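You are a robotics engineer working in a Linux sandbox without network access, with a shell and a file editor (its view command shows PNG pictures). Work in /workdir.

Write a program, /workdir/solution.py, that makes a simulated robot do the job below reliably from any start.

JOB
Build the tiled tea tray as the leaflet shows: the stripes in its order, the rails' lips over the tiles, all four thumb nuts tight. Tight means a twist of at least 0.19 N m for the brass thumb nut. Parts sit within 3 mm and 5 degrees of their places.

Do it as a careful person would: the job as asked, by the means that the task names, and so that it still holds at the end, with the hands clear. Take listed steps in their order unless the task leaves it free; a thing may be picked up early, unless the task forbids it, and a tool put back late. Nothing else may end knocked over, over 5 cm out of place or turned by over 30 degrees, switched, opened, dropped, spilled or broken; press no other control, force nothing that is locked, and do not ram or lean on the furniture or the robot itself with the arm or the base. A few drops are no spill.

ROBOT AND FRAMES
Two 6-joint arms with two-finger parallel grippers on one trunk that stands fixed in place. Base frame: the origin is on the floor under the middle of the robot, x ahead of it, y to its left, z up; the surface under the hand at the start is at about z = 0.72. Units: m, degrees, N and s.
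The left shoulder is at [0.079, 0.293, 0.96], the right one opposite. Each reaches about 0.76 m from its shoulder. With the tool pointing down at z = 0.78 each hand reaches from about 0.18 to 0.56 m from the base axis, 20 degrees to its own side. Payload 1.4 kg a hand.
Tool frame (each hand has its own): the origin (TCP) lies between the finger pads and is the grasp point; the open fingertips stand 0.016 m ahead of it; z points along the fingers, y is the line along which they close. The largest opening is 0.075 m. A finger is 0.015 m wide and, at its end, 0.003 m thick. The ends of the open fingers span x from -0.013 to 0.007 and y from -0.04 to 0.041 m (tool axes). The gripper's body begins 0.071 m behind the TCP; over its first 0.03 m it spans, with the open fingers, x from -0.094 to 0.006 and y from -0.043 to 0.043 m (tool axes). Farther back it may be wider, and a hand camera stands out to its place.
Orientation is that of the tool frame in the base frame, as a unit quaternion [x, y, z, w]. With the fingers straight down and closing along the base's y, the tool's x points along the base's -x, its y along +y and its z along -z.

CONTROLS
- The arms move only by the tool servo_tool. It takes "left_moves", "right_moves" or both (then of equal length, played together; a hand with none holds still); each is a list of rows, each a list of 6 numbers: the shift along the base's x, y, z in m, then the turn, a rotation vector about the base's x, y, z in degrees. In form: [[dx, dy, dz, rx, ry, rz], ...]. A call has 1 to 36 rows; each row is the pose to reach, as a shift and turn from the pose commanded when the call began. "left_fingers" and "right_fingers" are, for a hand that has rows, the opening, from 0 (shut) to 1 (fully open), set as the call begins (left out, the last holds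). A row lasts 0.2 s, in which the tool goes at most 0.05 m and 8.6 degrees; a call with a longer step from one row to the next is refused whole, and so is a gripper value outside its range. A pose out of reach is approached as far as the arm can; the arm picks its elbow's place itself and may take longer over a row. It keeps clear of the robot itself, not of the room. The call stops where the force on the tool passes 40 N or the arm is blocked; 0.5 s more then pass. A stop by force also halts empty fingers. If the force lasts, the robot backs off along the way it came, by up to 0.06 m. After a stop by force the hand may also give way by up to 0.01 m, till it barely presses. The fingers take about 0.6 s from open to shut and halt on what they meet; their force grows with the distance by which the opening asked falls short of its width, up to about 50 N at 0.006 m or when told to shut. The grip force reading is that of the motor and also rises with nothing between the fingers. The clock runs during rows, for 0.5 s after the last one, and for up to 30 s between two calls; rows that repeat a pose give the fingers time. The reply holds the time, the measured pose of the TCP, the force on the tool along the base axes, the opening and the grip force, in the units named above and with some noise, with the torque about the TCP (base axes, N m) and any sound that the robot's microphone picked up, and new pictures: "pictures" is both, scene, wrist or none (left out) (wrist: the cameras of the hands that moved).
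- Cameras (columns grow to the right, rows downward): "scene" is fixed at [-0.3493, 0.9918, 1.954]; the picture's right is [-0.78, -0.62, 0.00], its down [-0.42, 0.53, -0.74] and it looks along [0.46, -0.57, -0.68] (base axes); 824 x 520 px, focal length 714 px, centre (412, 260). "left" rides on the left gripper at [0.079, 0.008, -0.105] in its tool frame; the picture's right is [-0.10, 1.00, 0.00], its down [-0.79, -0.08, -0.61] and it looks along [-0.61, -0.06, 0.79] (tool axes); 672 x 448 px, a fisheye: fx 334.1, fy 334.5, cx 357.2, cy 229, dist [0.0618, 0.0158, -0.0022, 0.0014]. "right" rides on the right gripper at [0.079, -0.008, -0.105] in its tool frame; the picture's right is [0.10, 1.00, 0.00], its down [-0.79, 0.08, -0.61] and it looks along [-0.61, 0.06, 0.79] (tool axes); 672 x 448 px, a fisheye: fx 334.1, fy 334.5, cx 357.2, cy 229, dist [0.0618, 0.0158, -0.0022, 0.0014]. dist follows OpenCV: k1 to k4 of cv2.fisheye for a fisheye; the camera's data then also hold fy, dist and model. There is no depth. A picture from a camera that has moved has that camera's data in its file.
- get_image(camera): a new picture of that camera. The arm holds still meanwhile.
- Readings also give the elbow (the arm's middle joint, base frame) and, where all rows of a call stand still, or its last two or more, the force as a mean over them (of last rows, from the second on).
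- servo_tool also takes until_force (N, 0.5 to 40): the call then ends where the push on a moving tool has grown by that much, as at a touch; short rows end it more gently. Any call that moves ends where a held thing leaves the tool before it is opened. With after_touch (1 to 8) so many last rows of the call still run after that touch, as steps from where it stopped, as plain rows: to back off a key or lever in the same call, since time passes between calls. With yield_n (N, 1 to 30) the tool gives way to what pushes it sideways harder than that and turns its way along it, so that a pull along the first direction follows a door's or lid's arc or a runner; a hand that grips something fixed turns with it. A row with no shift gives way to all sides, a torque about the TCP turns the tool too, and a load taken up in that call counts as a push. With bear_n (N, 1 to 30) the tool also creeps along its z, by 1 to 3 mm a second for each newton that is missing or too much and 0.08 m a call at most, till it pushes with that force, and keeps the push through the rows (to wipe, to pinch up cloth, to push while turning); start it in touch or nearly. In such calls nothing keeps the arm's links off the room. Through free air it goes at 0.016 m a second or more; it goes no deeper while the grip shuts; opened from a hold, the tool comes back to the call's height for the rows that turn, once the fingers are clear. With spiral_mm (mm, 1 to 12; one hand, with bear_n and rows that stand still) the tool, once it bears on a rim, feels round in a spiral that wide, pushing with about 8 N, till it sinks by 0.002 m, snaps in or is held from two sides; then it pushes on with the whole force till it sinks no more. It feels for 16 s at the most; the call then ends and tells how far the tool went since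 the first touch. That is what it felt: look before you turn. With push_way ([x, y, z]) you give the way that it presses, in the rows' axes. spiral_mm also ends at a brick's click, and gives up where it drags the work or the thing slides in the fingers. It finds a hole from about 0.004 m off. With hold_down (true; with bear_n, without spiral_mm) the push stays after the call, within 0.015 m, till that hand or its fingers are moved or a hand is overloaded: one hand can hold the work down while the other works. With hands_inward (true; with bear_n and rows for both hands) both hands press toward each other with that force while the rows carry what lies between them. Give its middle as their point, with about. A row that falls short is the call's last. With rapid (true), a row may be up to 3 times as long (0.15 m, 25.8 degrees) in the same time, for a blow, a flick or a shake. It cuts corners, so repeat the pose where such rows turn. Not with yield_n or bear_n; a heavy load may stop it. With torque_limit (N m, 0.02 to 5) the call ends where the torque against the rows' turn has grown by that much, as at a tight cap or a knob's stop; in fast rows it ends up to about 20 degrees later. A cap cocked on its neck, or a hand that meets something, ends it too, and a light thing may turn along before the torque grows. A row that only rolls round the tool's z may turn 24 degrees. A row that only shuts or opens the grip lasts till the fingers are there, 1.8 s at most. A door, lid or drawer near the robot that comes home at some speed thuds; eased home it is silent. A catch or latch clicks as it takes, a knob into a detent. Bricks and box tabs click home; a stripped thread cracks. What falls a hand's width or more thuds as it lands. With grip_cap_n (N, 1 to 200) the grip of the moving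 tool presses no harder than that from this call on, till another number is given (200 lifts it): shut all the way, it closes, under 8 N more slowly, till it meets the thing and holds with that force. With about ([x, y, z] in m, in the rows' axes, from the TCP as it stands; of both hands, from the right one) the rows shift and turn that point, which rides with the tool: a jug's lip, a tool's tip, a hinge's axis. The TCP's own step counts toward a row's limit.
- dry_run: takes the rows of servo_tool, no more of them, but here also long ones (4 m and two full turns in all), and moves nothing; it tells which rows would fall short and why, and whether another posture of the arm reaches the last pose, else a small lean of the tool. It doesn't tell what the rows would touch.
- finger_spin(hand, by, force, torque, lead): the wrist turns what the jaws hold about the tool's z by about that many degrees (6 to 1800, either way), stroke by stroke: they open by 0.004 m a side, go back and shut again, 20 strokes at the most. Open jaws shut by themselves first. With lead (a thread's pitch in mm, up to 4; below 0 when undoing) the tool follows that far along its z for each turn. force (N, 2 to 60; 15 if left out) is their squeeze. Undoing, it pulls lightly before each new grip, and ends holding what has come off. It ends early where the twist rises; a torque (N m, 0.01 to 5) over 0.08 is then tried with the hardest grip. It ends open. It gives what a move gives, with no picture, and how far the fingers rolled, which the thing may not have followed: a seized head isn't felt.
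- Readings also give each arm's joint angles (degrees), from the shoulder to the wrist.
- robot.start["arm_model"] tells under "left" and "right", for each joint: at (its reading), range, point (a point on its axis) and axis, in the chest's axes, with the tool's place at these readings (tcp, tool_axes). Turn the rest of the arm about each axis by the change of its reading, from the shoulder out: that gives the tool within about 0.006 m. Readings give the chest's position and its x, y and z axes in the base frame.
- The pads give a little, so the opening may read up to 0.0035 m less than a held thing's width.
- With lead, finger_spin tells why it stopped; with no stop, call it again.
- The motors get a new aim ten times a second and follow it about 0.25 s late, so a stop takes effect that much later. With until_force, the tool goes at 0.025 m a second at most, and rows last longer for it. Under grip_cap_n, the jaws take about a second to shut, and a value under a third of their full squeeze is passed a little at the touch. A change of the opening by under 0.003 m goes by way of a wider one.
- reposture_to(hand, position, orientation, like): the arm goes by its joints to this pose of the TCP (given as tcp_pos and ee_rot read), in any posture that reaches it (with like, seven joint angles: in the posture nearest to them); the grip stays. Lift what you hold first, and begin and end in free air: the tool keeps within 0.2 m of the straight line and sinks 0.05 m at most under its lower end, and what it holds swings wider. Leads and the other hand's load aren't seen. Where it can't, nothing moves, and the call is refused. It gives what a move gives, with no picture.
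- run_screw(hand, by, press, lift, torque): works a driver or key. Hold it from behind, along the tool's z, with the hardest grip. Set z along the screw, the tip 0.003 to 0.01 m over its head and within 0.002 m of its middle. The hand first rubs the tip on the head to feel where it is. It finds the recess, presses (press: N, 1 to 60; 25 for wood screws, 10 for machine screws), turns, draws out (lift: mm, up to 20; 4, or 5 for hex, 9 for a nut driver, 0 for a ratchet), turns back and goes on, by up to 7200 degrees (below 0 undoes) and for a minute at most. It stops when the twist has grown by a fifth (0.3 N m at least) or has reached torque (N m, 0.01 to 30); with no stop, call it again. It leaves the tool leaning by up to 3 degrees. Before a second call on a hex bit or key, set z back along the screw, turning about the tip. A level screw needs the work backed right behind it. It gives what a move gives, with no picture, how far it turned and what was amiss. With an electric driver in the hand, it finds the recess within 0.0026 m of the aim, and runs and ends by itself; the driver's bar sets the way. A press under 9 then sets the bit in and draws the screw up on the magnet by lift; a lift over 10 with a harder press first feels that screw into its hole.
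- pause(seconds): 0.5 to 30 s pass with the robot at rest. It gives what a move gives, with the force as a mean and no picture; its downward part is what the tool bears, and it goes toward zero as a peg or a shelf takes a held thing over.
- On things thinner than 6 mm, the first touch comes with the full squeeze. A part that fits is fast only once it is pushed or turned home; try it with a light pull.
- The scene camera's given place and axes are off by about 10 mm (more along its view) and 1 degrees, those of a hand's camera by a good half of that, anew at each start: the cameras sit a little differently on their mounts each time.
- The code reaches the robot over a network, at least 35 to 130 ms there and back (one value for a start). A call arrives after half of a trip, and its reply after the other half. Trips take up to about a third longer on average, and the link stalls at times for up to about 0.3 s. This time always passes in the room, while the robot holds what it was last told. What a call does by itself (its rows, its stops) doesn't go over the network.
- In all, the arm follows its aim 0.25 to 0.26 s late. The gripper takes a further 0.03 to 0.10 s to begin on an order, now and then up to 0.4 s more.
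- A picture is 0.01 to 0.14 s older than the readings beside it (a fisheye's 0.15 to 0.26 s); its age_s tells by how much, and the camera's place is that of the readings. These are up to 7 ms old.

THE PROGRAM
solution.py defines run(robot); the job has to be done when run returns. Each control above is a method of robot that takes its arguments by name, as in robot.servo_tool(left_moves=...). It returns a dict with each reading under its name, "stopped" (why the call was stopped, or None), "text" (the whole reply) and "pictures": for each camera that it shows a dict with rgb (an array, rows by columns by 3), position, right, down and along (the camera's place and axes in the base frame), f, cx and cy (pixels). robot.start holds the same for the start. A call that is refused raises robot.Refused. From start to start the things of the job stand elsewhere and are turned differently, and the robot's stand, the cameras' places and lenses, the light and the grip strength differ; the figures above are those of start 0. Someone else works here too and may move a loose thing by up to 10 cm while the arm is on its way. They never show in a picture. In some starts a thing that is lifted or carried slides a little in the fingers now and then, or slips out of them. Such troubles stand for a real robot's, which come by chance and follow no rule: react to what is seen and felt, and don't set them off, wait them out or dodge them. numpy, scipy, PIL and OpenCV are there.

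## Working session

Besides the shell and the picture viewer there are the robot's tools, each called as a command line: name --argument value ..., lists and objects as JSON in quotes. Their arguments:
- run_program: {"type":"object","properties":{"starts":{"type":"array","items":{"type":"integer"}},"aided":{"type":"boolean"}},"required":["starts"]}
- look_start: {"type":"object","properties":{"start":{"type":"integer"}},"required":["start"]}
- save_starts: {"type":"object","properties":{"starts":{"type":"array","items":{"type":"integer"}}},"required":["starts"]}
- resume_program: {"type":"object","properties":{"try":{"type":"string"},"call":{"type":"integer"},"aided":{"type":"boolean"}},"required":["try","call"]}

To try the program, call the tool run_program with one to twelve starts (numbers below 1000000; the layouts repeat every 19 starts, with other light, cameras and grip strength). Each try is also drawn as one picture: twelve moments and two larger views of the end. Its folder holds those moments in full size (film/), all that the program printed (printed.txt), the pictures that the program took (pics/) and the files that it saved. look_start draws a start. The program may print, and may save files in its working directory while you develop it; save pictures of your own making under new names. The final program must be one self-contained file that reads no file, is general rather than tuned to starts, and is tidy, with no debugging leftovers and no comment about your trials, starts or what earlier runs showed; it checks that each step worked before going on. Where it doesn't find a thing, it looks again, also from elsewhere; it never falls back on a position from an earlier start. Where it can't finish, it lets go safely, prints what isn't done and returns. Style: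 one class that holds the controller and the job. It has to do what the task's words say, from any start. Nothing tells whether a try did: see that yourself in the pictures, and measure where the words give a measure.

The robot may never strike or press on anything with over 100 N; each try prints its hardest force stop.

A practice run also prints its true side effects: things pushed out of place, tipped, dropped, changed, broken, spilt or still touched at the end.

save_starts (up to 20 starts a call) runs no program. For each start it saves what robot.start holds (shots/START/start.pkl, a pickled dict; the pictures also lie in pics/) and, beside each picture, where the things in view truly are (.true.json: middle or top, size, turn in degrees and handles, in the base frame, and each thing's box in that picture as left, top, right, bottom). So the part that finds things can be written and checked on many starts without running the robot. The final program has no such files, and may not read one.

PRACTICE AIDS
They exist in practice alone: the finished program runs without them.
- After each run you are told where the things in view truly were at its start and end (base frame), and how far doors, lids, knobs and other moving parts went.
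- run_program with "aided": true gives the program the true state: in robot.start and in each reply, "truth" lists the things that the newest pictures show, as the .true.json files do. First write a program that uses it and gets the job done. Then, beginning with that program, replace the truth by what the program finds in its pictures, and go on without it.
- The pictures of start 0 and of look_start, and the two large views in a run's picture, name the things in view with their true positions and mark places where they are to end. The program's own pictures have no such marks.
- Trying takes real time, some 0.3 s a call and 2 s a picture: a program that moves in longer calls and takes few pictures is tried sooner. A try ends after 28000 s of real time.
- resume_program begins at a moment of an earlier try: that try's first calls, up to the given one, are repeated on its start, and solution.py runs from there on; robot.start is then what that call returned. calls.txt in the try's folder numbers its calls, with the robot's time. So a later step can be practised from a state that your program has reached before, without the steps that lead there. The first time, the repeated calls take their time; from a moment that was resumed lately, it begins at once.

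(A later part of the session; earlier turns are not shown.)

```bash
cd /workdir; cat w/l.sh; ls runs/014_start76; grep -E "NUT|TWIST|STROKE|STEP" runs/014_start76/log.txt | cut -c1-100 | sed -n 5,200p | awk '{printf "%s | ", $0; if (NR%3==0) print ""}' | sed 's/  */ /g'; echo; bash w/l.sh 014_start76 222 263
```

```text
# l.sh RUN from to
awk -v a=$2 -v b=$3 '$1>=a && $1<=b' /workdir/runs/$1/log.txt | sed -E 's/^ *([0-9]+) +[0-9.]+ +/\1 /; s/-0\.0/0/g; s/0\.0/0/g; s/ +/ /g' | cut -c1-${4:-175}
calls.txt
film
film.png
log.txt
looks.pkl
pics
printed.txt
replies.pkl
solution.py
st
 122 376.3 STEP 17 nut 1 | 139 422.4 NUT reference 1.59 [-1.2 1.0 1.6 0.0 -0.3 0.0] | 145 431.6 STROKE left 15 17 | 
 146 434.3 NUT 0.74 [-0.2 -0.2 7.0] | 148 438.0 NUT 0.72 [-0.0 0.5 6.9] | 150 445.8 NUT 0.75 [-0.0 0.4 6.4] | 
 152 454.5 NUT 0.72 [0.1 0.5 6.0] | 154 462.5 NUT 0.80 [0.0 0.4 5.5] | 156 470.3 NUT 0.80 [0.0 0.4 5.0] | 
 158 478.1 NUT 0.77 [0.0 0.4 4.7] | 160 485.6 NUT 0.77 [-0.0 0.4 4.3] | 162 492.8 NUT 0.77 [0.0 0.4 4.0] | 
 164 500.1 NUT 0.79 [-0.0 0.5 3.6] | 166 507.2 NUT 0.78 [0.0 0.4 3.1] | 168 514.4 NUT 0.75 [-0.0 0.4 2.7] | 
 170 521.6 NUT 0.76 [-0.0 0.4 2.1] | 172 528.8 NUT 0.75 [-0.0 0.4 1.8] | 174 536.6 NUT 0.81 [0.0 0.4 1.7] | 
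 176 545.1 NUT 0.79 [0.0 0.4 1.7] | 178 552.7 NUT 0.80 [0.0 0.4 1.7] | 182 559.3 TWIST 0.25 stopped in row 3 (left hand): the torque grew by the amount asked; the comman | 
 184 562.3 NUT 0.75 [-0.1 0.0 1.5] | 184 562.3 STEP 20 nut 4 | 193 582.2 NUT reference 2.34 [-0.5 -0.9 2.3 -0.2 -0.1 0.1] | 
 201 593.6 STROKE right 15 17 | 202 596.4 NUT 0.87 [-0.0 0.0 7.2] | 204 600.0 NUT 0.74 [-0.2 0.1 7.4] | 
 206 607.8 NUT 0.75 [-0.4 0.2 6.9] | 208 615.6 NUT 0.73 [-0.3 0.3 6.5] | 210 623.7 NUT 0.71 [-0.4 0.2 6.1] | 
 212 632.2 NUT 0.74 [-0.2 0.2 5.7] | 214 640.4 NUT 0.72 [-0.2 0.2 5.2] | 216 647.9 NUT 0.74 [-0.2 0.1 4.8] | 
 218 656.9 NUT 0.77 [-0.1 0.1 4.3] | 220 664.8 NUT 0.77 [-0.1 0.1 3.9] | 222 672.5 NUT 0.70 [-0.0 0.0 3.6] | 
 224 681.0 NUT 0.76 [-0.3 0.2 3.0] | 228 694.2 TWIST 0.25 None [0.1, 0.12, 0.02] | 230 698.3 NUT 0.71 [-0.0 -0.0 3.0] | 
 232 707.0 NUT 0.75 [-0.0 0.0 2.4] | 234 715.4 NUT 0.73 [-0.2 0.2 1.9] | 236 720.8 NUT 0.72 [-0.0 0.0 1.9] | 
 240 733.9 TWIST 0.25 stopped in row 16 (right hand): the torque grew by the amount asked; the comm | 245 744.8 TWIST 0.35 stopped in row 14 (right hand): the torque grew by the amount asked; the comm | 250 759.6 TWIST 0.50 stopped in row 23 (right hand): the torque grew by the amount asked; the comm | 
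 255 776.7 TWIST 0.70 None [0.03, -0.02, 0.5] | 260 792.1 TWIST 1.00 None [0.16, 0.05, 0.5] | 262 795.0 NUT 0.81 [-0.2 -0.1 2.0] | 

222 . r [505.5 -216.3 782.2 90.3] lag [1.4 -0.4 -0.6 0.1 -0.1 -0.2] F [-4.1 -0.9 0.3] Mz 01 G 0 gap 34.0 PIC 
222 look [-0.5 0.9 0.1 0.1 -0.1 0.1] fix [-1.4 0.7 -1.1 0.1 0.4 0.4] share 0.66
222 NUT 0.70 [0 0 3.6]
223 . r [503.5 -209.7 782.0 -66.3] lag [0 0 0 0 0 0] F [1.4 -0.1 1.1] Mz 00 G 12 gap 24.6 stopped in row 12 (right hand): the torque grew by the amount asked; the commanded po
224 . r [504.9 -217.3 782.5 90.2] lag [0.3 -0.5 0.1 -0.1 0 -0.2] F [-6.6 -1.5 1.9] Mz 01 G 0 gap 34.0 PIC 
224 look [-0.7 -0.3 0.1 0.1 0 -0.1] fix [-2.1 0.4 -1.0 0.2 0.3 0.3] share 0.67
224 NUT 0.76 [-0.3 0.2 3.0]
225 . r [502.2 -215.8 780.8 30.8] lag [-0.5 -0.7 -1.0 0.2 0.4 0.5] F [3.5 0.6 -0.4] Mz 01 G 0 gap 34.0 
226 . r [501.9 -214.8 781.6 30.3] lag [-1.1 -0.3 -1.0 0.2 0.1 0.3] F [4.3 0 -2.0] Mz 02 G 0 gap 34.0 
227 . r [502.0 -213.2 782.4 30] lag [-1.0 1.3 -0.2 0.4 0.2 0] F [4.8 0.6 1.4] Mz 06 G 40 gap 24.4 
228 . r [501.7 -211.2 782.2 -4.6] lag [-0.8 1.1 -0.4 0.5 0.2 0.4] F [3.8 0.3 2.6] Mz 02 G 39 gap 24.4 
228 TWIST 0.25 None [0.1, 0.12, 02]
229 . r [501.7 -211.2 782.4 -4.6] lag [-0.8 1.1 -0.2 0.5 0.2 0.4] F [0.1 0.2 0.2] Mz 02 G 0 gap 33.5 
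230 . r [506.1 -217.0 780.8 90.3] lag [0.8 -0.5 -0.9 0.1 -0.1 -0.2] F [0.9 -0.1 0] Mz 00 G 0 gap 33.5 PIC 
230 look [0 0.5 -0.2 -0.1 0.1 0.2] fix [-2.1 0.9 -1.2 0.1 0.4 0.4] share 0.65
230 NUT 0.71 [0 0 3.0]
231 . r [503.9 -209.4 780.5 -69.8] lag [0.1 1.5 -1.4 0.5 -0.3 0.3] F [-4.1 0.1 1.0] Mz 01 G 13 gap 25.2 
232 . r [505.2 -217.5 781.5 90.2] lag [0 -0.5 -0.4 0.1 -0.2 -0.1] F [-3.4 0 1.0] Mz 01 G 0 gap 33.2 PIC 
232 look [0.1 0.3 -0.1 0 0 0] fix [-1.9 1.3 -1.4 0.1 0.4 0.4] share 0.67
232 NUT 0.75 [0 0 2.4]
233 . r [502.3 -210.2 780.4 -70.1] lag [-1.4 1.1 -1.1 0.6 0 0] F [-0.3 -0.2 0.9] Mz 02 G 15 gap 25.4 
234 . r [505.9 -217.7 781.6 89.9] lag [0.8 -0.4 0.1 -0.3 0.1 -0.4] F [-3.7 -0.1 -0.5] Mz 00 G 0 gap 33.0 PIC 
234 look [1.0 0.8 -0.3 0 0 0.3] fix [-0.9 2.0 -1.7 0.1 0.5 0.7] share 0.67
234 NUT 0.73 [-0.2 0.2 1.9]
235 . r [501.0 -216.2 781.1 40.6] lag [0 0 0 0 0 0] F [-6.7 0.1 0.5] Mz -0.12 G 14 gap 24.7 stopped in row 6 (right hand): the torque grew by the amount asked; the commanded p
236 . r [504.4 -218.0 781.5 90.6] lag [0.3 0.1 0.2 -0.2 -0.2 0.5] F [0.8 0.6 -0.3] Mz 00 G 0 gap 33.7 PIC 
236 look [0.3 -0.7 0.4 0.1 -0.1 -0.1] fix [-0.6 1.3 -1.3 0.1 0.4 0.6] share 0.66
236 NUT 0.72 [0 0 1.9]
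237 . r [501.5 -217.1 780.7 30.7] lag [0.4 -1.2 -0.4 0 -0.1 0.6] F [-4.8 -0.3 -1.2] Mz 02 G 0 gap 33.7 
238 . r [501.7 -216.1 781.4 30.6] lag [0.9 -1.1 0 0 -0.1 1.0] F [0.2 0.4 -0.1] Mz 00 G 0 gap 33.7 
239 . r [501.0 -215.1 781.6 30.5] lag [0.2 -0.1 0.2 0.2 0 1.0] F [3.7 0.5 0.1] Mz 06 G 39 gap 24.6 
240 . r [500.2 -214.1 781.3 17.3] lag [0 0 0 0 0 0] F [2.8 0.3 -0.1] Mz 05 G 39 gap 24.6 stopped in row 16 (right hand): the torque grew by the amount asked; the commanded pos
240 TWIST 0.25 stopped in row 16 (right hand): the torque grew by the amount asked; the commanded pose is now the measured one [01, 04, 05]
241 . r [500.2 -214.1 781.2 17.1] lag [0 0 -0.1 0 0 -0.1] F [0.2 -0.7 0.1] Mz 00 G 0 gap 33.4 
242 . r [501.6 -216.7 781.2 29.8] lag [0.5 -0.8 0.1 -0.2 -0.2 -0.4] F [-0.7 0 -0.1] Mz 00 G 0 gap 33.4 
243 . r [501.5 -215.9 781.8 30.1] lag [0.8 -0.6 0.8 -0.2 -0.2 -0.3] F [-3.1 -0.1 0.2] Mz 02 G 0 gap 33.4 
244 . r [500.7 -215.7 781.0 30.1] lag [0 -0.4 0 -0.2 -0.2 -0.3] F [-0.8 0 -0.3] Mz 02 G 39 gap 24.5 
245 . r [501.3 -214.9 781.3 20.4] lag [0 0 0 0 0 0] F [1.9 0.8 0.4] Mz 03 G 39 gap 24.4 stopped in row 14 (right hand): the torque grew by the amount asked; the commanded pose
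245 TWIST 0.35 stopped in row 14 (right hand): the torque grew by the amount asked; the commanded pose is now the measured one [03, 05, 03]
246 . r [501.5 -214.7 781.3 20.4] lag [0.2 0.2 0 0 0 0] F [0.4 0.1 -0.5] Mz 01 G 0 gap 33.2 
247 . r [501.3 -217.0 781.8 30] lag [0.2 -1.1 0.7 -0.2 -0.3 -0.1] F [1.4 1.0 0.5] Mz 03 G 0 gap 33.2 
248 . r [501.7 -215.8 781.5 30] lag [0.7 -0.7 1.0 -0.2 -0.3 -0.2] F [-2.9 -0.3 0.6] Mz 00 G 0 gap 33.2 
249 . r [501.6 -215.5 781.2 30.1] lag [0.6 -0.4 0.7 0 -0.3 -0.1] F [3.2 1.5 1.9] Mz 02 G 39 gap 24.8 
250 . r [502.1 -213.5 781.3 11.9] lag [0 0 0 0 0 0] F [-1.9 -0.4 0] Mz 03 G 38 gap 24.6 stopped in row 23 (right hand): the torque grew by the amount asked; the commanded pose
250 TWIST 0.50 stopped in row 23 (right hand): the torque grew by the amount asked; the commanded pose is now the measured one [08, 05, 03]
251 . r [502.4 -213.9 781.3 11.9] lag [0.3 -0.4 0 0 0 0] F [0.2 0.2 0.9] Mz 02 G 0 gap 33.5 
252 . r [500.9 -218.4 780.2 29.8] lag [-0.2 -2.5 -0.9 -0.1 -0.3 -0.4] F [2.6 1.3 -0.4] Mz 01 G 0 gap 33.5 
253 . r [501.9 -215.7 782.1 30] lag [0.6 -1.7 0.3 0.1 -0.3 -0.4] F [-1.6 -0.9 0.5] Mz 01 G 0 gap 33.5 
254 . r [501.4 -215.5 782.1 30.1] lag [0.1 -1.5 0.3 0.1 -0.1 -0.2] F [-1.6 -0.3 1.2] Mz 04 G 40 gap 25.0 
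255 . r [502.4 -214.4 782.4 -1.6] lag [0.8 -2.6 0.6 -0.6 0.1 3.0] F [1.0 -1.5 -0.3] Mz 0.50 G 39 gap 24.9 
255 TWIST 0.70 None [03, 02, 0.5]
256 . r [502.5 -212.5 782.5 -4.4] lag [0.9 -0.7 0.7 0.2 0.1 0.3] F [-0.6 -0.6 -0.1] Mz 01 G 0 gap 34.0 
257 . r [502.3 -216.4 782.1 29.9] lag [1.2 -0.5 1.0 -0.3 -0.1 -0.3] F [-2.0 -0.1 0.3] Mz 06 G 0 gap 34.0 
258 . r [502.2 -215.8 780.6 30.2] lag [2.0 -0.2 0.3 -0.2 0 -0.1] F [-2.9 -0.6 0.3] Mz 01 G 0 gap 34.0 
259 . r [501.6 -216.2 779.6 30.1] lag [1.4 -0.6 -0.7 -0.1 0.1 -0.1] F [-3.4 0.3 0] Mz 00 G 39 gap 24.6 
260 . r [497.0 -215.7 779.5 -1.5] lag [-2.8 -3.2 -0.8 -0.5 0.7 3.2] F [-6.9 -2.6 -0.1] Mz 0.50 G 39 gap 24.4 
260 TWIST 1.00 None [0.16, 05, 0.5]
261 . r [498.7 -213.4 779.5 -4.5] lag [-1.1 -0.9 -0.8 0 0.3 0.3] F [2.1 -0.5 -0.7] Mz 05 G 0 gap 33.7 
262 . r [498.3 -213.6 806.1 -4.7] lag [-0.4 -0.2 0.6 0.1 -0.2 -0.1] F [3.0 -0.2 -0.7] Mz 01 G 0 gap 33.7 PIC 
262 board slid [-5.6 -3.0 0 0 0 -1.6]
262 look [2.5 -0.4 0.2 0 0 0] fix [2.0 0.8 -1.0 0.1 0.3 0.6] share 0.73
262 NUT 0.81 [-0.2 -0.1 2.0]
263 . r [259.0 -479.9 950.3 -42.6] lag [0.4 -0.2 0.8 -0.2 0.1 0.1] F [-0.2 0.1 -1.8] Mz 01 G 0 gap 33.7 
```

```bash
cd /workdir; for s in 76 78 79 80 82 90; do grep -E " G 1[0-9] gap 2" runs/014_start$s/log.txt | grep -v stopped | sed -E 's/.*Mz ([-0-9.]+).*/\1/' | tr '\n' ' ' | sed 's/0\././g'; echo; grep -E " G 1[0-9] gap 2" runs/014_start$s/log.txt | grep -c stopped; done; bash w/l.sh 014_start87 212 262 150
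```

```text
.05 .06 .01 -.02 .02 -.02 .02 .03 .07 .02 .04 .09 .13 .07 .03 .06 .05 .01 -.03 .03 .08 .05 .04 .01 .02 
3
.05 .02 .02 .02 .04 .04 .04 .03 .05 .05 .00 .05 .10 .12 .05 .08 .04 .01 .01 .04 .02 .03 .00 .04 .05 .10 .05 .07 
2
.03 .00 .08 .08 .04 .07 .03 .00 .08 .02 .06 .04 .04 .05 .02 -.03 .03 .03 .01 .08 -.01 .01 .03 .08 .04 .18 .15 .14 
1
.06 .05 .04 .02 .06 .05 -.02 .06 -.04 .07 .01 .04 .07 .02 .05 .04 .00 .07 .07 .01 .07 .08 .00 .06 
2
.01 .04 .05 .01 .00 .05 .05 .01 -.01 .03 -.01 .08 -.01 -.04 .06 .06 .04 .06 -.04 -.01 .03 .06 .01 .01 
2
.04 .02 -.01 .02 .04 .02 .02 .02 .03 .02 -.01 .02 .06 .07 .04 .08 .04 .05 .06 .06 .01 .02 .07 .02 .05 .12 
2
212 . l [399.4 -85.0 764.7 -16.8] lag [0.4 -1.6 0.3 -0.1 -0.1 0.2] F [-3.8 2.7 1.1] Mz 01 G 0 gap 41.2 
213 . l [399.6 -84.6 787.0 -16.8] lag [0.2 -0.1 -3.7 0.1 0.2 0] F [-0.2 0.6 -2.6] Mz 00 G 0 gap 41.2 PIC 
213 look [-0.1 -0.1 -0.6 0.1 0 0.1] fix [0.3 -1.3 -0.7 0.2 0.2 0] share 0.68 focus 0.86 [426.4 -79.6 740 -13.9] tilt 00
214 . l [263.1 481.8 947.2 38.9] lag [0 0.2 1.4 0.2 0.1 -0.1] F [-0.4 -1.3 -0.6] Mz 03 G 0 gap 41.2 
215 . r [401.9 -86.7 784.1 -15.2] lag [0 -0.1 -2.2 -0.2 -0.3 0.1] F [-0.5 -0.5 2.0] Mz 04 G 0 gap 41.0 PIC 
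215 look [0.5 -0.7 0.4 0 0.2 0.1] fix [0.5 -0.7 0.4 0 0.2 0.1] share 0.72 focus 0.87 [426.3 -79.4 740 -14.0] tilt 00
215 PLAN tile-white [426.3 -79.4 740 -14.0] right cost 0.15 off -200 rot [0 0 0] spot None
216 . r [399.9 -86.7 758.9 -15.2] lag [-1.2 -0.9 -0.9 -0.1 0.1 0.3] F [-2.7 -1.1 1.2] Mz 02 G 0 gap 41.0 
217 . r [402.4 -85.4 759.5 -15.6] lag [0.5 -0.3 -1.1 -0.3 -0.1 0.2] F [1.3 0.9 1.3] Mz 04 G 0 gap 41.0 
218 . r [401.6 -85.8 759.5 -15.6] lag [-0.3 -0.7 -1.1 -0.3 -0.1 0.2] F [3.1 0.7 0] Mz 00 G 54 gap 29.3 
218 gripped tile-white gap 29.30 of 300
219 . r [401.1 -85.4 771.7 -15.6] lag [-0.7 0.3 -2.8 0 0 0] F [1.5 0.8 -2.1] Mz 00 G 55 gap 29.3 
220 . r [400.9 -209.8 814.9 -1.8] lag [0 0 0 0 0 0] F [-5.1 -1.2 0.4] Mz 01 G 32 gap 0 stopped in row 8 (right hand): the held thing left the tool; th
220 TROUBLE the right hand was stopped
221 . r [401.2 -209.8 815.0 -2.1] lag [0.3 0 0.1 -0.1 0 -0.3] F [0.9 0.7 0] Mz 02 G 0 gap 7.7 
222 . r [401.9 -209.0 832.8 -2.1] lag [0.4 0.7 -0.4 0 0 0] F [2.6 -0.4 -0.8] Mz 04 G 0 gap 7.7 
223 . r [401.2 -199.7 843.5 -16.0] lag [-0.5 -0.1 0.5 0.2 0.3 -0.1] F [2.7 0.7 -0.5] Mz 01 G 42 gap 0 PIC 
223 look [0.6 0 0.9 -0.1 0.5 -0.2] fix [0.6 0 0.9 -0.1 0.5 -0.2] share 0.75
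224 . r [399.8 -218.1 841.6 43.3] lag [-0.2 1.4 -0.3 -0.1 -0.1 -0.4] F [-2.0 0.3 -0.7] Mz 02 G 42 gap 0 PIC 
224 look [0.2 -0.5 -0.3 0.2 -0.2 0.2] fix [0.7 -0.5 0.6 0.1 0.3 -0.1] share 0.77
224 scan [427.2 -201.0 720] missing []
225 . r [391.5 -132.1 788.3 -0.1] lag [-0.4 -1.0 0.6 0 -0.1 -0.1] F [1.2 -0.8 1.2] Mz 01 G 0 gap 40.6 PIC 
225 look [1.1 -0.9 0.6 0 0.1 -0.1] fix [1.1 -0.9 0.6 0 0.1 -0.1] share 0.71 focus 0.46 [426.4 -118.0 740 1.6] tilt 00
226 . r [400.3 -129.4 787.9 -0.2] lag [1.3 -0.7 2.0 -0.4 0.2 -0.5] F [-1.0 1.3 0.9] Mz 01 G 0 gap 40.6 PIC 
226 look [-0.8 1.5 -0.2 0 0 0.2] fix [0.3 0.6 0.4 0 0.2 0.1] share 0.75 focus 0.46 [426.9 -117.8 740 1.6] tilt 00
226 PLAN tile-white [426.9 -117.8 740 1.6] right cost 05 off -200 rot [0 0 0] spot None
227 . r [401.6 -131.1 761.3 -0.2] lag [1.6 -1.1 1.1 -0.4 0.2 -0.3] F [-1.1 0.6 1.5] Mz 00 G 0 gap 40.6 
228 . r [398.5 -130.9 758.4 -0.1] lag [-0.1 -1.7 -1.0 -0.3 0.5 -0.5] F [3.2 1.0 -1.2] Mz 02 G 0 gap 40.6 
229 . r [399.8 -129.2 759.6 0.3] lag [0.1 -0.7 -1.2 0 0.3 -0.3] F [-0.5 -1.0 -1.0] Mz 01 G 0 gap 40.6 
230 . r [399.9 -129.5 759.6 0.2] lag [0.2 -1.0 -1.2 -0.1 0.3 -0.4] F [1.1 0.9 -1.5] Mz 00 G 36 gap 0.1 
230 gripped tile-white gap 0.10 of 300
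230 TROUBLE the fingers missed the tile
231 . r [399.9 -129.7 759.4 0.2] lag [0.2 -1.2 -1.4 -0.1 0.3 -0.4] F [0.6 -0.1 0.1] Mz 00 G 0 gap 8.1 
232 . r [400.5 -129.9 805.0 0.2] lag [0 -0.4 -1.3 0 0 0] F [-0.5 0.3 -2.2] Mz 00 G 0 gap 8.1 
233 . r [401.5 -122.5 843.0 -4.8] lag [-0.1 0.1 0.4 0.3 0.1 0] F [2.6 1.5 -0.7] Mz 01 G 42 gap 0.1 PIC 
233 look [0.3 -1.3 -0.2 0.1 0.2 -0.2] fix [0.8 -0.7 0.2 0.1 0.3 -0.1] share 0.77
234 . r [404.4 -140.8 841.2 54.5] lag [0.3 0.3 -1.5 -0.1 -0.3 -0.5] F [2.1 1.7 -1.0] Mz 03 G 43 gap 0.1 PIC 
234 look [0.4 0.5 0.3 0 0.2 0.4] fix [1.2 -0.2 0.4 0 0.6 0.3] share 0.77
234 scan [426.9 -117.8 720] missing []
235 . r [402.1 -41.4 785.8 -0.3] lag [0.7 0.2 -0.8 -0.5 -0.1 -0.2] F [-2.1 -0.6 -0.1] Mz 03 G 0 gap 40.4 PIC 
235 look [0.5 -0.7 0.3 0.1 0.2 0.1] fix [0.5 -0.7 0.3 0.1 0.2 0.1] share 0.72 focus 0.44 [425.6 -25.5 737.9 1.5] tilt 3.27
235 PLAN tile-white [425.6 -25.5 737.9 1.5] right cost 0.10 off -200 rot [0 0 0] spot None
236 . r [403.2 -35.7 759.3 -0.2] lag [1.5 1.4 0.7 0 0.1 -0.2] F [-0.5 -1.5 0.9] Mz 01 G 0 gap 40.4 
237 . r [401.8 -36.4 758.3 -0.1] lag [1.3 2.0 0.3 0.1 0.1 -0.2] F [4.3 1.3 0.7] Mz 01 G 0 gap 40.4 
238 . r [401.3 -36.7 757.8 -0.1] lag [0.8 1.7 -0.2 0.2 0.1 -0.2] F [2.8 3.2 0.3] Mz 01 G 36 gap 0 
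238 gripped tile-white gap 00 of 300
238 TROUBLE the fingers missed the tile
239 . r [401.3 -36.7 757.7 -0.2] lag [0.8 1.7 -0.3 0.2 0.1 -0.3] F [0.4 0.6 -0.4] Mz 00 G 0 gap 8.0 
240 . r [401.2 -35.4 804.3 -0.5] lag [-0.6 1.0 -2.5 -0.1 0.1 -0.2] F [1.2 0.8 -0.9] Mz 01 G 0 gap 8.0 
241 . r [402.1 -31.6 842.2 5.3] lag [0 2.6 -0.7 0 0.2 -0.5] F [3.1 1.7 0.6] Mz 00 G 42 gap 0 PIC 
241 look [0.6 -0.5 -0.2 0 0.2 0] fix [1.3 -1.3 0.2 0.1 0.4 0] share 0.77
242 . r [408.2 -54.4 841.9 64.8] lag [0.3 -1.7 -1.0 0.1 0 -0.5] F [3.1 2.5 -0.9] Mz 02 G 42 gap 0 PIC 
242 look [-0.9 1.6 -0.2 -0.1 0 0.2] fix [0.4 0.3 -0.1 0 0.4 0.2] share 0.73
242 scan [425.6 -25.5 720] missing []
243 . r [394.0 -79.1 787.3 -27.0] lag [-0.1 -0.9 0.5 0 0.1 -0.1] F [0 -0.4 0.8] Mz 02 G 0 gap 40.7 PIC 
243 look [0.1 -0.6 0.5 0 -0.2 0] fix [0.3 -0.3 0.5 0 0.1 0.2] share 0.71 focus 0.67 [417.3 -75.0 740 154.5] tilt 00
243 PLAN tile-white [417.3 -75.0 740 154.5] right cost 0.24 off -200 rot [0 0 0] spot None
244 . r [394.1 -79.1 760.2 -27.3] lag [0.3 -1.0 0.8 0 0.2 -0.1] F [-1.9 -0.8 1.2] Mz 01 G 0 gap 40.7 
245 . r [394.3 -78.2 758.7 -27.2] lag [0.9 -0.9 -0.1 0 0.3 -0.2] F [-2.4 -0.8 0.5] Mz 01 G 0 gap 40.7 
246 . r [392.7 -77.4 758.9 -27.1] lag [-0.2 -0.2 -0.5 0 0.3 -0.1] F [-3.5 -3.5 0.8] Mz 06 G 0 gap 40.7 
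247 . r [393.2 -77.3 759.1 -27.1] lag [0.3 -0.1 -0.3 0.2 0.1 -0.2] F [0.3 0.8 0] Mz 02 G 55 gap 29.2 
247 gripped tile-white gap 29.20 of 300
248 . r [393.6 -77.5 771.5 -27.1] lag [0.2 -0.3 -2.6 -0.1 0 0] F [2.6 0 -1.8] Mz 00 G 56 gap 29.2 
249 . r [401.1 -223.9 776.9 -0.5] lag [2.2 0.9 0.1 -0.2 0.3 -0.1] F [1.0 -1.0 0.2] Mz 04 G 54 gap 29.2 PIC 
249 look [1.2 -1.0 0.3 0 -0.2 -0.3] fix [1.2 -1.0 0.3 0 -0.2 -0.3] share 0.74 held 0.74 [19.8 0 21.7] [0 -0.2 -0.6]
250 . r [400.3 -223.9 766.4 -1.0] lag [1.5 -0.1 2.1 -0.1 -0.1 -0.2] F [0.7 -0.2 -0.6] Mz 04 G 55 gap 29.2 PIC 
250 look [-0.2 0.6 0 -0.1 0 0.3] fix [1.0 -0.3 0.3 -0.1 -0.2 0] share 0.73 held 0.85 [19.7 0 21.4] [0 -0.2 -0.6]
250 line_up [-1.1 3.1 2.3 0.1 0.3 0]
251 . r [399.3 -222.5 763.7 -0.8] lag [1.5 -1.1 1.1 -0.2 0 -0.1] F [-1.9 -0.9 0.3] Mz 02 G 55 gap 29.2 PIC 
251 firm [-0.1 -0.5 -0.1 0 0 -0.2] fix [1.0 -0.8 0.2 -0.1 -0.2 -0.2] share 0.74 held 0.82 [19.8 0 21.8] [0 -0.4 -0.6]
251 line_up [-0.4 2.2 -1.1 0.1 0.1 -0.1]
252 . r [398.9 -221.5 763.9 -0.7] lag [1.3 -1.8 0.4 -0.2 0 0] F [-1.6 -0.5 -0.7] Mz 01 G 54 gap 29.2 PIC 
252 firm [0.1 -0.4 -0.1 0 0 0] fix [1.1 -1.3 0.1 -0.1 -0.2 -0.3] share 0.74 held 0.79 [19.8 0 21.8] [0 -0.4 -0.6]
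252 line_up [-0.1 1.6 -1.0 0.1 0.1 0]
253 . r [399.0 -219.1 764.3 -0.6] lag [1.3 -0.6 -0.1 -0.3 -0.1 0.1] F [0.7 -0.7 -0.2] Mz 03 G 55 gap 29.2 PIC 
253 firm [0.2 -0.1 0.2 0 0 0] fix [1.3 -1.4 0.3 -0.1 -0.2 -0.2] share 0.73 held 0.80 [19.8 -0.1 21.9] [0 -0.4 -0.5]
253 line_up [-0.3 -0.7 -0.5 0.1 0.1 0]
254 . r [399.9 -220.6 761.2 -0.9] lag [-3.5 -2.2 1.0 -0.6 0.7 -0.1] F [-4.2 -1.1 0.4] Mz 02 G 55 gap 29.2 PIC 
254 firm [-1.4 1.4 0.4 0.1 0.2 0.2] fix [0 0 0.7 0 0 0] share 0.73 held 0.79 [19.8 -0.1 21.8] [0 -0.4 -0.4]
254 line_up [4.7 -0.5 0.8 0.2 -1.1 0]
255 . r [400.9 -220.6 761.2 -1.0] lag [-5.8 -1.8 2.3 -0.6 1.5 -0.2] F [-4.3 -0.6 1.9] Mz 01 G 55 gap 29.2 PIC 
255 firm [-0.7 0 -0.1 -0.1 0.1 0.1] fix [-0.8 0 0.6 -0.1 0.1 0.1] share 0.72 held 0.75 [19.7 -0.1 21.7] [0 -0.3 -0.5]
255 line_up [4.4 -0.6 0.8 0.1 -1.2 0.1]
256 . r [401.5 -220.7 760.3 -0.8] lag [-8.3 -1.4 2.6 -0.7 2.1 -0.1] F [-1.2 0.4 1.9] Mz 02 G 55 gap 29.2 PIC 
256 firm [-0.2 0 0.2 0.1 0 0] fix [-1.0 0 0.8 0 0.1 0.1] share 0.73 held 0.79 [19.7 -0.1 21.8] [0 -0.5 -0.4]
256 line_up [3.8 -0.5 0.3 0.1 -0.7 0]
257 . r [404.4 -220.7 759.4 -0.8] lag [-8.1 -1.0 2.3 -0.4 1.8 -0.1] F [1.1 0.9 0.6] Mz 04 G 55 gap 29.2 PIC 
257 firm [0 0 -0.6 -0.1 0.1 0] fix [-0.9 0.1 0.2 -0.1 0.2 0] share 0.74 held 0.80 [19.7 -0.1 21.8] [0 -0.6 -0.5]
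257 insert [0.4 -0.7 -0.1 -0.2 0.2 0.1]
258 . r [409.6 -219.4 757.8 -0.7] lag [-2.9 0.3 0.7 -0.2 0.5 0] F [-1.9 -0.8 0.2] Mz 01 G 0 gap 36.0 
259 . r [408.7 -219.3 783.8 -0.7] lag [-1.3 0 0 0 0 0] F [0.1 1.4 -0.8] Mz 00 G 0 gap 36.0 PIC 
259 look [1.6 0.1 -0.4 0.1 -0.2 -0.1] fix [0.7 0.2 -0.2 0 0 -0.1] share 0.76 focus 0.90 [430.4 -211.4 730 -178.9] tilt 00
259 TILE 10 merit 0.90 [-0.6 -0.9 0 0 0 0.1]
259 STEP 11 tile 12
259 RAKE tile-black [680.1 177.3 720 -78.1] ease 19.28 [667.3 173.1 720 -66.2]
259 PUSH tile-black left [676.5 232.8 730] [-1.0 -0.2 0] 25.00 cost 2.61
260 . r [249.1 -479.4 948.0 -43.5] lag [-2.3 -1.9 -0.6 0.1 -0.1 -0.3] F [0.6 -0.4 -0.4] Mz 00 G 0 gap 36.0 
261 . l [683.2 221.7 759.9 -85.1] lag [0.7 0.5 4.2 -0.1 -0.5 -0.1] F [-0.5 -0.4 1.1] Mz 01 G 30 gap 0 PIC 
261 look [-0.9 0.2 -0.1 0 0 0] fix [-0.9 0.2 -0.1 0 0 0] share 0.62 focus 0.72 [681.2 176.9 720 -77.8] tilt 00
262 . l [684.6 220.3 741.3 -85.2] lag [0.4 -0.1 1.4 -0.1 -0.4 -0.2] F [0.4 0.2 0.7] Mz 01 G 30 gap 0 
```

```bash
cd /workdir; bash w/l.sh 014_start88 222 250 150 | grep -v " \. "; echo; bash w/l.sh 014_start93 130 180 150 | grep -v " \. " | grep -E "TILE|INSPECT|PUSH|insert|TROUBLE|STEP|slid"; echo;  bash w/l.sh 014_start91 180 232 150 | grep -E "TILE|INSPECT|PUSH|insert|TROUBLE|STEP|slid"
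```

```text
224 gripped tile-grey gap 14.90 of 16.00
226 look [-0.7 0.2 0 0 0.1 -0.1] fix [-0.7 0.2 0 0 0.1 -0.1] share 0.58 held 0.70 [-22.7 0 20.7] [0 -8.2 0]
227 look [0 -0.2 -0.1 0 -0.1 0] fix [-0.8 0.1 -0.1 0.1 0.1 -0.2] share 0.57 held 0.78 [-22.7 0 20.8] [0 -8.1 0]
227 line_up [0.6 -5.9 2.1 -0.2 -0.3 -0.2]
228 firm [-0.3 0.9 -1.3 0 0.2 0] fix [-1.1 1.0 -1.4 0 0.2 -0.2] share 0.59 held 0.77 [-22.9 0.1 21.2] [0 -7.8 0]
228 line_up [-0.3 0.6 -4.3 0.2 -0.1 0.1]
229 firm [0.5 -0.7 0.7 0 -0.1 0] fix [-0.6 0.3 -0.8 0 0.2 -0.2] share 0.61 held 0.77 [-22.9 0.1 21.1] [0 -7.9 0]
229 line_up [1.0 0.2 -0.6 0.2 -0.1 0.1]
230 firm [-0.2 -0.2 0.4 0.1 0 0.1] fix [-0.7 0.2 -0.3 0.1 0.1 -0.2] share 0.66 held 0.78 [-22.9 0.1 21.1] [0 -7.9 0]
230 line_up [1.5 0.3 2.9 0 -0.1 0.1]
231 firm [0.6 0.5 0.1 0 -0.1 0] fix [-0.2 0.7 -0.2 0 0.1 -0.2] share 0.66 held 0.78 [-22.9 0.1 21.1] [0 -7.8 0]
231 line_up [1.6 0.3 2.5 0 -0.2 0.1]
232 firm [0.7 0.4 0.5 0 0.1 0.1] fix [0.6 1.1 0.3 0 0.1 0] share 0.64 held 0.79 [-22.8 0.1 21.1] [0 -7.7 0]
232 line_up [1.6 0.2 2.2 0 -0.3 0.1]
233 firm [0.4 0.4 -0.1 0 -0.1 0.1] fix [1.0 1.5 0.2 0 0 0] share 0.66 held 0.77 [-22.5 0.1 21.2] [0 -6.4 0.1]
233 insert [1.6 0.3 1.3 0.1 -1.4 0]
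235 look [-1.4 -0.6 -1.0 0.1 0.2 -0.2] fix [-0.4 0.9 -0.8 0.1 0.2 -0.1] share 0.63 focus 0.68 [426.6 -46.3 739.9 0.2] tilt 0.46
235 TILE 9 merit 0.68 [0.5 1.3 9.9 0.3 -0.3 0.3]
237 look [0 0.5 0.4 0.1 0.2 0.1] fix [0 0.5 0.4 0.1 0.2 0.1] share 0.77
238 look [1.5 -1.6 -0.4 -0.1 0.1 -0.1] fix [1.5 -1.2 0 0 0.3 -0.1] share 0.76
238 INSPECT tile-grey 0.37 [-2.4 0.8 10.1 0.4 0 0.5]
238 TROUBLE a tile is not in its place
241 look [-1.6 2.0 0 0 -0.1 0.2] fix [-0.1 0.9 0.1 0 0.2 0.2] share 0.71
242 look [0.2 -0.3 0.3 0 0 -0.1] fix [0.2 0.6 0.3 0 0.1 0.1] share 0.70
242 scan [423.7 -46.8 720] missing [('nut', None)]
243 look [0.5 -1.3 -0.5 0 -0.1 0] fix [0.5 -0.7 -0.1 0 0.1 0.1] share 0.61 focus 0.86 [429.1 -47.4 730 0] tilt 00
243 PLAN tile-grey [429.1 -47.4 730 0] right cost 2.41 off -200 rot [14.0 0 0] spot [426.3 37.6 740 29.9]
248 gripped tile-grey gap 15.70 of 16.00
250 look [0.6 0.9 0.3 0.1 -0.2 0.1] fix [0.9 0.2 0.2 0.1 -0.1 0.2] share 0.74 held 0.62 [-20.2 -3.8 22.5] [14.0 1.6 -0.1]

138 insert [2.8 -0.7 2.3 -0.1 -0.8 0]
140 TILE 4 merit 0.88 [3.8 -0.6 0 0 0 -0.1]
142 INSPECT tile-beige 0.92 [3.6 -0.5 1.5 0 -1.6 0.1]
142 PUSH tile-beige left [535.4 11.3 743.5] [-1.0 0 0] 3.00 cost 0.92
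150 INSPECT tile-beige 0.93 [3.4 -0.6 1.3 -0.2 -1.9 0.1]
150 PUSH tile-beige left [535.1 11.4 743.6] [-1.0 0 0] 3.00 cost 0.92
158 INSPECT tile-beige 0.92 [3.2 -0.5 1.2 0 -1.9 0.2]
158 PUSH tile-beige left [534.9 11.5 743.6] [-1.0 0 0] 3.00 cost 0.92
166 INSPECT tile-beige 0.92 [2.0 -0.4 1.3 -0.1 -1.9 0.4]
166 PUSH tile-beige left [533.7 11.7 743.7] [-1.0 0 0] 3.00 cost 0.92
172 TROUBLE a tile does not lie flat
176 INSPECT tile-beige 0.92 [1.1 -0.2 1.1 0 -1.9 0.4]
176 PUSH tile-beige left [532.8 12.0 743.4] [-1.0 0 0] 3.00 cost 0.92

190 insert [2.0 -1.8 2.0 -0.5 -1.0 -0.3]
192 TILE 6 merit 0.91 [3.3 -1.6 0 0 0 -0.4]
195 INSPECT tile-white 0.91 [3.5 -1.7 1.4 -1.4 -1.4 -0.3]
195 PUSH tile-white right [533.8 -44.2 743.1] [-1.0 0.1 0] 3.00 cost 0.92
203 INSPECT tile-white 0.91 [3.4 -1.8 1.4 -1.5 -1.3 -0.2]
203 PUSH tile-white right [533.7 -44.1 743.0] [-1.0 0.1 0] 3.00 cost 0.92
211 INSPECT tile-white 0.91 [3.1 -1.8 1.5 -1.5 -1.2 -0.2]
211 PUSH tile-white right [533.4 -44.1 743.0] [-1.0 0.1 0] 3.00 cost 0.92
219 INSPECT tile-white 0.90 [2.0 -1.9 1.5 -1.6 -1.3 -0.4]
219 PUSH tile-white right [532.3 -44.2 743.0] [-1.0 0.1 0] 3.00 cost 0.92
225 TROUBLE a tile does not lie flat
229 INSPECT tile-white 0.90 [1.7 -1.9 1.5 -1.6 -1.3 -0.4]
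229 PUSH tile-white right [532.0 -44.2 743.0] [-1.0 0.1 0] 3.00 cost 0.92
```

```bash
cd /workdir; for s in 77 81 87 88 91 93; do echo "== $s: $(grep -E " TILE | INSPECT" runs/014_start$s/log.txt | sed -E 's/^ *([0-9]+) +[0-9.]+ +/\1 /; s/-0\.0/0/g; s/0\.0/0/g; s/ +/ /g; s/TILE /T/; s/INSPECT tile-/i/; s/merit //; s/ 0 0 0 / ~ /' | tr '\n' '|')"; done
```

```text
== 77: 31 T0 0.89 [0.5 0.3 ~ 0.1]|43 T1 0.82 [0.2 -1.0 ~ 0.1]|56 T2 0.87 [-0.2 -0.8 ~ 0.1]|69 T3 0.77 [-0.7 -0.9 ~ -0.1]|82 T4 0.88 [0.4 0.6 ~ 0.2]|116 T5 0.79 [-0.5 0.8 ~ -0.1]|143 T6 0.93 [0.7 0.4 ~ 0.4]|157 T7 0.90 [0.5 0.7 ~ 0.3]|183 T8 0.89 [0.4 0.3 ~ 0.4]|
== 81: 41 T0 0.87 [0.3 -0.2 ~ 0.2]|52 T1 0.79 [0.4 0.4 ~ 0.1]|71 T2 0.86 [3.9 -0.9 ~ -0.5]|73 iwhite 0.88 [4.4 -1.0 1.1 0.4 -1.5 -0.3]|81 iwhite 0.88 [1.3 -1.0 0.9 0.5 -1.2 0]|89 iwhite 0.87 [0.5 -1.1 -0.4 0.5 -0.3 0.1]|103 T3 0.69 [-0.7 0.1 ~ -0.1]|115 T4 0.88 [0.6 -0.7 ~ 0.1]|131 T5 0.69 [5.1 -0.2 ~ 0.3]|133 iblack 0.79 [2.6 -0.3 1.7 -3.4 -0.6 0.1]|141 iblack 0.79 [2.0 0 1.9 0 -0.9 0]|149 iblack 0.77 [0.7 0.1 0.5 -0.6 0.5 0.1]|167 T6 0.86 [3.3 -0.4 ~ -0.3]|169 iwhite 0.89 [3.4 -0.4 1.4 0.3 -1.4 -0.1]|177 iwhite 0.89 [1.8 -0.1 -0.1 -0.4 -1.3 0]|190 T7 0.81 [0.7 -0.2 ~ -0.1]|214 T8 0.84 [2.6 0.6 ~ 0.1]|216 ibeige 0.89 [2.6 1.0 1.4 0.8 -1.4 0.3]|224 ibeige 0.89 [1.2 0.7 1.1 0.8 -0.9 0.1]|232 ibeige 0.88 [0.5 0.8 -0.1 1.2 0.2 0.1]|249 T9 0.85 [0.1 -0.4 ~ -0.1]|262 T10 0.86 [0.7 -0.4 ~ 0]|297 T11 0.72 [-3.8 ~ 0 -0.1]|300 iblack 0.74 [-4.4 0.1 1.1 1.9 0.9 -0.2]|308 iblack 0.76 [-3.7 0 0.9 1.8 1.4 -0.3]|316 iblack 0.72 [-1.8 -0.2 0.5 0.5 0.7 -0.2]|321 iwhite 0.86 [1.0 -0.3 -0.5 0.3 -0.1 0.6]|321 iwhite 0.87 [0.5 0 0.3 1.0 0.3 -0.1]|321 igrey 0.83 [0.6 0.8 0 0.3 0.1 0.4]|321 iwhite 0.87 [0.7 -0.6 -0.4 -0.6 -0.1 0.1]|321 igrey 0.85 [0.8 1.1 -0.1 0.4 0.1 0.3]|321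 iwhite 0.86 [0.7 0.4 -0.5 -1.6 -0.1 0.1]|321 igrey 0.86 [0.2 -1.1 0.1 -0.7 0.3 0]|321 iblack 0.75 [-0.4 -0.6 0.3 -3.4 0.3 0.3]|321 iblack 0.75 [0.8 -0.3 -0.2 1.1 0.1 0.4]|321 ibeige 0.86 [0.7 -0.7 -0.4 -0.6 0 0.5]|321 ibeige 0.84 [0.3 0.8 0.1 -0.5 0 0.3]|321 iblack 0.69 [-0.9 0.8 0.8 3.6 1.0 -0.2]|333 iwhite 0.83 [0.9 -0.5 -0.7 -0.3 -0.3 0.5]|333 iwhite 0.87 [0.5 -0.1 0.2 0.9 0.2 0.1]|333 igrey 0.83 [0.6 0.6 -0.2 0 0 0.5]|333 iwhite 0.87 [0.9 -0.5 -0.7 -0.6 -0.1 0.1]|333 igrey 0.85 [1.0 1.3 -0.3 0.6 0 0.3]|333 iwhite 0.86 [0.9 0.5 -0.7 -1.6 -0.2 0.1]|333 igrey 0.85 [0.3 -1.1 0.1 -0.8 0.2 0.1]|333 iblack 0.75 [-0.3 -0.6 0 -3.3 0.3 0.3]|333 iblack 0.77 [0.9 -0.3 -0.4 1.5 0.1 0.4]|333 ibeige 0.86 [0.9 -0.8 -0.6 -0.8 -0.1 0.5]|333 ibeige 0.84 [0.3 0.7 -0.2 -0.9 -0.1 0.4]|333 iblack 0.73 [-0.3 0.3 0 1.2 0 0]|
== 87: 41 T0 0.89 [0.5 0.4 ~ 0.1]|57 T1 0.58 [6.9 0 -0.4 0.2 -0.5 0.1]|60 igrey 0.80 [3.8 0.8 1.9 1.0 -0.4 0.5]|70 igrey 0.81 [0.3 1.8 -0.1 3.7 0 0.3]|84 T2 0.82 [0.4 0.3 ~ 0.2]|97 T3 0.75 [0.6 0.9 ~ 0.2]|111 T4 0.86 [0.5 0.2 ~ 0.2]|127 T5 0.65 [0.5 0.2 ~ 0.7]|143 T6 0.89 [0.5 -0.2 ~ 0.1]|155 T7 0.91 [0.1 -1.2 ~ -0.3]|176 T8 0.85 [0.8 0.2 ~ 0.3]|203 T9 0.90 [0.8 0.1 ~ 0.1]|259 T10 0.90 [-0.6 -0.9 ~ 0.1]|296 T11 0.78 [-0.6 -1.4 ~ 0.1]|300 iwhite 0.92 [0.4 0.4 0.4 -1.6 0.1 0.3]|300 igrey 0.81 [0.4 -0.3 0.3 0.8 0.3 0.1]|300 iwhite 0.91 [0.3 0.2 -0.1 -2.0 -0.3 0.1]|300 ibeige 0.83 [0.3 0.3 0.1 -1.7 0 0.1]|300 iwhite 0.91 [0.4 0.4 0.1 -0.7 -0.1 0.1]|300 igrey 0.83 [0.5 0.2 -0.2 -0.6 0 0.2]|300 iblack 0.74 [0.7 -0.1 0.5 1.6 0.9 0.5]|300 igrey 0.86 [0 0.9 0.5 -0.9 0 0.3]|300 ibeige 0.79 [0.5 -0.1 -0.3 -0.2 0 0.2]|300 iblack 0.75 [0.4 1.2 0.5 5.2 0.3 0.4]|300 iwhite 0.86 [-0.6 -0.6 0 0.2 0 0.3]|300 iblack 0.73 [0.4 -1.4 0.5 0.9 0.2 0.2]|
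== 88: 40 T0 0.91 [0.5 0.5 ~ 0.1]|55 T1 0.76 [-1.0 0.3 ~ 0]|66 T2 0.92 [0.7 -0.8 ~ 0]|79 T3 0.79 [-0.7 0.1 ~ 0.2]|91 T4 0.89 [0.7 0.3 ~ 0.2]|117 T5 0.71 [5.7 0.6 ~ 0.1]|119 iblack 0.74 [2.7 0.6 2.0 -0.5 -1.1 -0.3]|127 iblack 0.74 [0.6 0.6 1.5 -1.3 -0.9 -0.2]|135 iblack 0.78 [0.5 0.5 0.5 -1.9 0.1 0]|148 T6 0.93 [0.7 0.5 ~ 0.2]|162 T7 0.57 [5.5 0.4 ~ 0.1]|165 igrey 0.86 [3.1 0.5 1.3 0 -1.0 0.2]|175 igrey 0.86 [0.6 1.0 0.2 2.5 0.3 0.4]|192 T8 0.82 [3.4 -0.6 ~ 0]|195 ibeige 0.83 [3.5 -0.4 1.3 -1.1 -1.7 0.2]|203 ibeige 0.82 [3.3 -0.5 1.3 -1.4 -1.7 0.2]|211 ibeige 0.78 [2.3 -0.1 1.3 -1.3 -1.5 0.5]|219 ibeige 0.81 [-0.2 -0.2 -0.3 -2.5 -0.1 0.5]|235 T9 0.68 [0.5 1.3 9.9 0.3 -0.3 0.3]|238 igrey 0.37 [-2.4 0.8 10.1 0.4 0 0.5]|267 T9 0.91 [0 0.4 ~ -0.1]|284 T10 0.87 [3.9 -0.7 ~ 0.1]|287 iwhite 0.84 [4.0 -0.9 1.3 -1.8 -1.4 0.2]|295 iwhite 0.90 [0.4 -1.1 -0.2 -1.1 -0.5 -0.1]|333 T11 0.73 [-0.6 0.5 ~ -0.1]|339 ibeige 0.89 [0.6 0.5 0.1 -1.2 0.1 0.3]|339 iwhite 0.91 [0.8 0.6 0 -1.3 0 0.2]|339 iblack 0.80 [-1.1 -0.6 -0.1 -1.3 -0.2 0.3]|339 igrey 0.84 [-1.0 -1.5 0.1 -1.2 -0.1 0.3]|339 iblack 0.79 [0.8 1.4 0 2.2 0.2 0.3]|339 iwhite 0.87 [0.4 1.3 0.1 -1.4 -0.1 0.3]|339 iwhite 0.90 [0.7 -0.2 0 -0.7 0 0.3]|339 iwhite 0.82 [0.5 1.6 1.0 0.7 0.3 0.1]|339 igrey 0.84 [0.2 2.1 0.5 -0.7 0 0.3]|339 ibeige 0.78 [-0.5 2.6 0.5 0.7 0.1 0.3]|339 igrey 0.84 [-0.2 0.5 0.4 0.4 0.2 0.2]|339 iblack 0.71 [-0.7 0.3 -0.5 0.9 -0.2 -0.2]|
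== 91: 41 T0 0.94 [0.4 0.5 ~ 0]|53 T1 0.83 [0.3 0.5 ~ 0.6]|71 T2 0.92 [3.1 ~ 0 -0.1]|73 iwhite 0.94 [3.2 -0.1 1.4 0.4 -1.5 0]|81 iwhite 0.94 [2.7 -0.2 1.4 0.3 -1.5 -0.1]|89 iwhite 0.94 [1.5 -0.1 1.3 0.4 -1.5 0]|97 iwhite 0.95 [0.3 0.1 -0.1 1.1 -0.2 0.1]|113 T3 0.77 [-0.4 0.7 ~ 0]|125 T4 0.90 [0.5 -0.1 ~ 0.4]|137 T5 0.56 [5.8 -1.3 -0.9 0.3 -0.5 0.1]|140 iblack 0.71 [1.9 0.2 0.7 0.8 -1.7 0]|150 iblack 0.70 [0 -1.1 0.2 -0.1 0.3 -0.1]|192 T6 0.91 [3.3 -1.6 ~ -0.4]|195 iwhite 0.91 [3.5 -1.7 1.4 -1.4 -1.4 -0.3]|203 iwhite 0.91 [3.4 -1.8 1.4 -1.5 -1.3 -0.2]|211 iwhite 0.91 [3.1 -1.8 1.5 -1.5 -1.2 -0.2]|219 iwhite 0.90 [2.0 -1.9 1.5 -1.6 -1.3 -0.4]|229 iwhite 0.90 [1.7 -1.9 1.5 -1.6 -1.3 -0.4]|237 iwhite 0.90 [1.8 -1.9 1.4 -1.5 -1.2 -0.4]|245 iwhite 0.90 [1.1 -1.9 1.2 -1.5 -1.0 -0.4]|253 iwhite 0.90 [-0.3 -1.9 0.2 -1.2 0 -0.4]|270 T7 0.82 [0.8 -0.2 ~ 0.7]|287 T8 0.60 [1.5 -0.5 ~ 0]|290 ibeige 0.80 [1.7 -0.5 1.1 -0.8 -1.9 0.2]|298 ibeige 0.81 [0.6 -1.0 -0.4 -2.4 -0.3 0.1]|312 T9 0.89 [0.7 -0.8 ~ -0.2]|339 T10 0.89 [-0.8 0.1 ~ 0.2]|
== 93: 42 T0 0.91 [0.4 0.5 ~ 0]|57 T1 0.89 [0.5 -0.4 ~ -0.1]|74 T2 0.92 [4.6 -1.7 1.6 -0.3 -1.3 -0.5]|76 iwhite 0.96 [4.3 -1.9 1.7 0 -1.6 -0.3]|84 iwhite 0.96 [1.7 -1.8 1.3 -0.1 -2.0 -0.1]|92 iwhite 0.96 [0.9 -1.7 1.2 0 -1.8 -0.1]|100 iwhite 0.96 [0.3 -1.6 -0.3 0.2 -0.7 0]|115 T3 0.47 [6.1 -2.1 -0.9 -2.3 -0.3 -0.1]|117 iblack 0.74 [2.3 -1.5 0.8 1.5 -1.4 0.1]|125 iblack 0.77 [0.2 -0.9 0.9 -5.0 0.3 0]|140 T4 0.88 [3.8 -0.6 ~ -0.1]|142 ibeige 0.92 [3.6 -0.5 1.5 0 -1.6 0.1]|150 ibeige 0.93 [3.4 -0.6 1.3 -0.2 -1.9 0.1]|158 ibeige 0.92 [3.2 -0.5 1.2 0 -1.9 0.2]|166 ibeige 0.92 [2.0 -0.4 1.3 -0.1 -1.9 0.4]|176 ibeige 0.92 [1.1 -0.2 1.1 0 -1.9 0.4]|184 ibeige 0.92 [0 -0.4 -0.4 -0.1 -0.6 0.1]|200 T5 0.72 [3.1 0.2 ~ 0]|203 iblack 0.66 [3.1 0 1.2 -1.2 -1.1 0]|213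 iblack 0.73 [0.3 0.7 0.1 2.0 -0.1 0.2]|229 T6 0.91 [0.4 -0.2 ~ -0.3]|270 T7 0.79 [0 -0.6 ~ -0.1]|288 T8 0.84 [-0.4 0.2 ~ -0.3]|319 T9 0.84 [0.3 0.6 ~ -0.1]|
```

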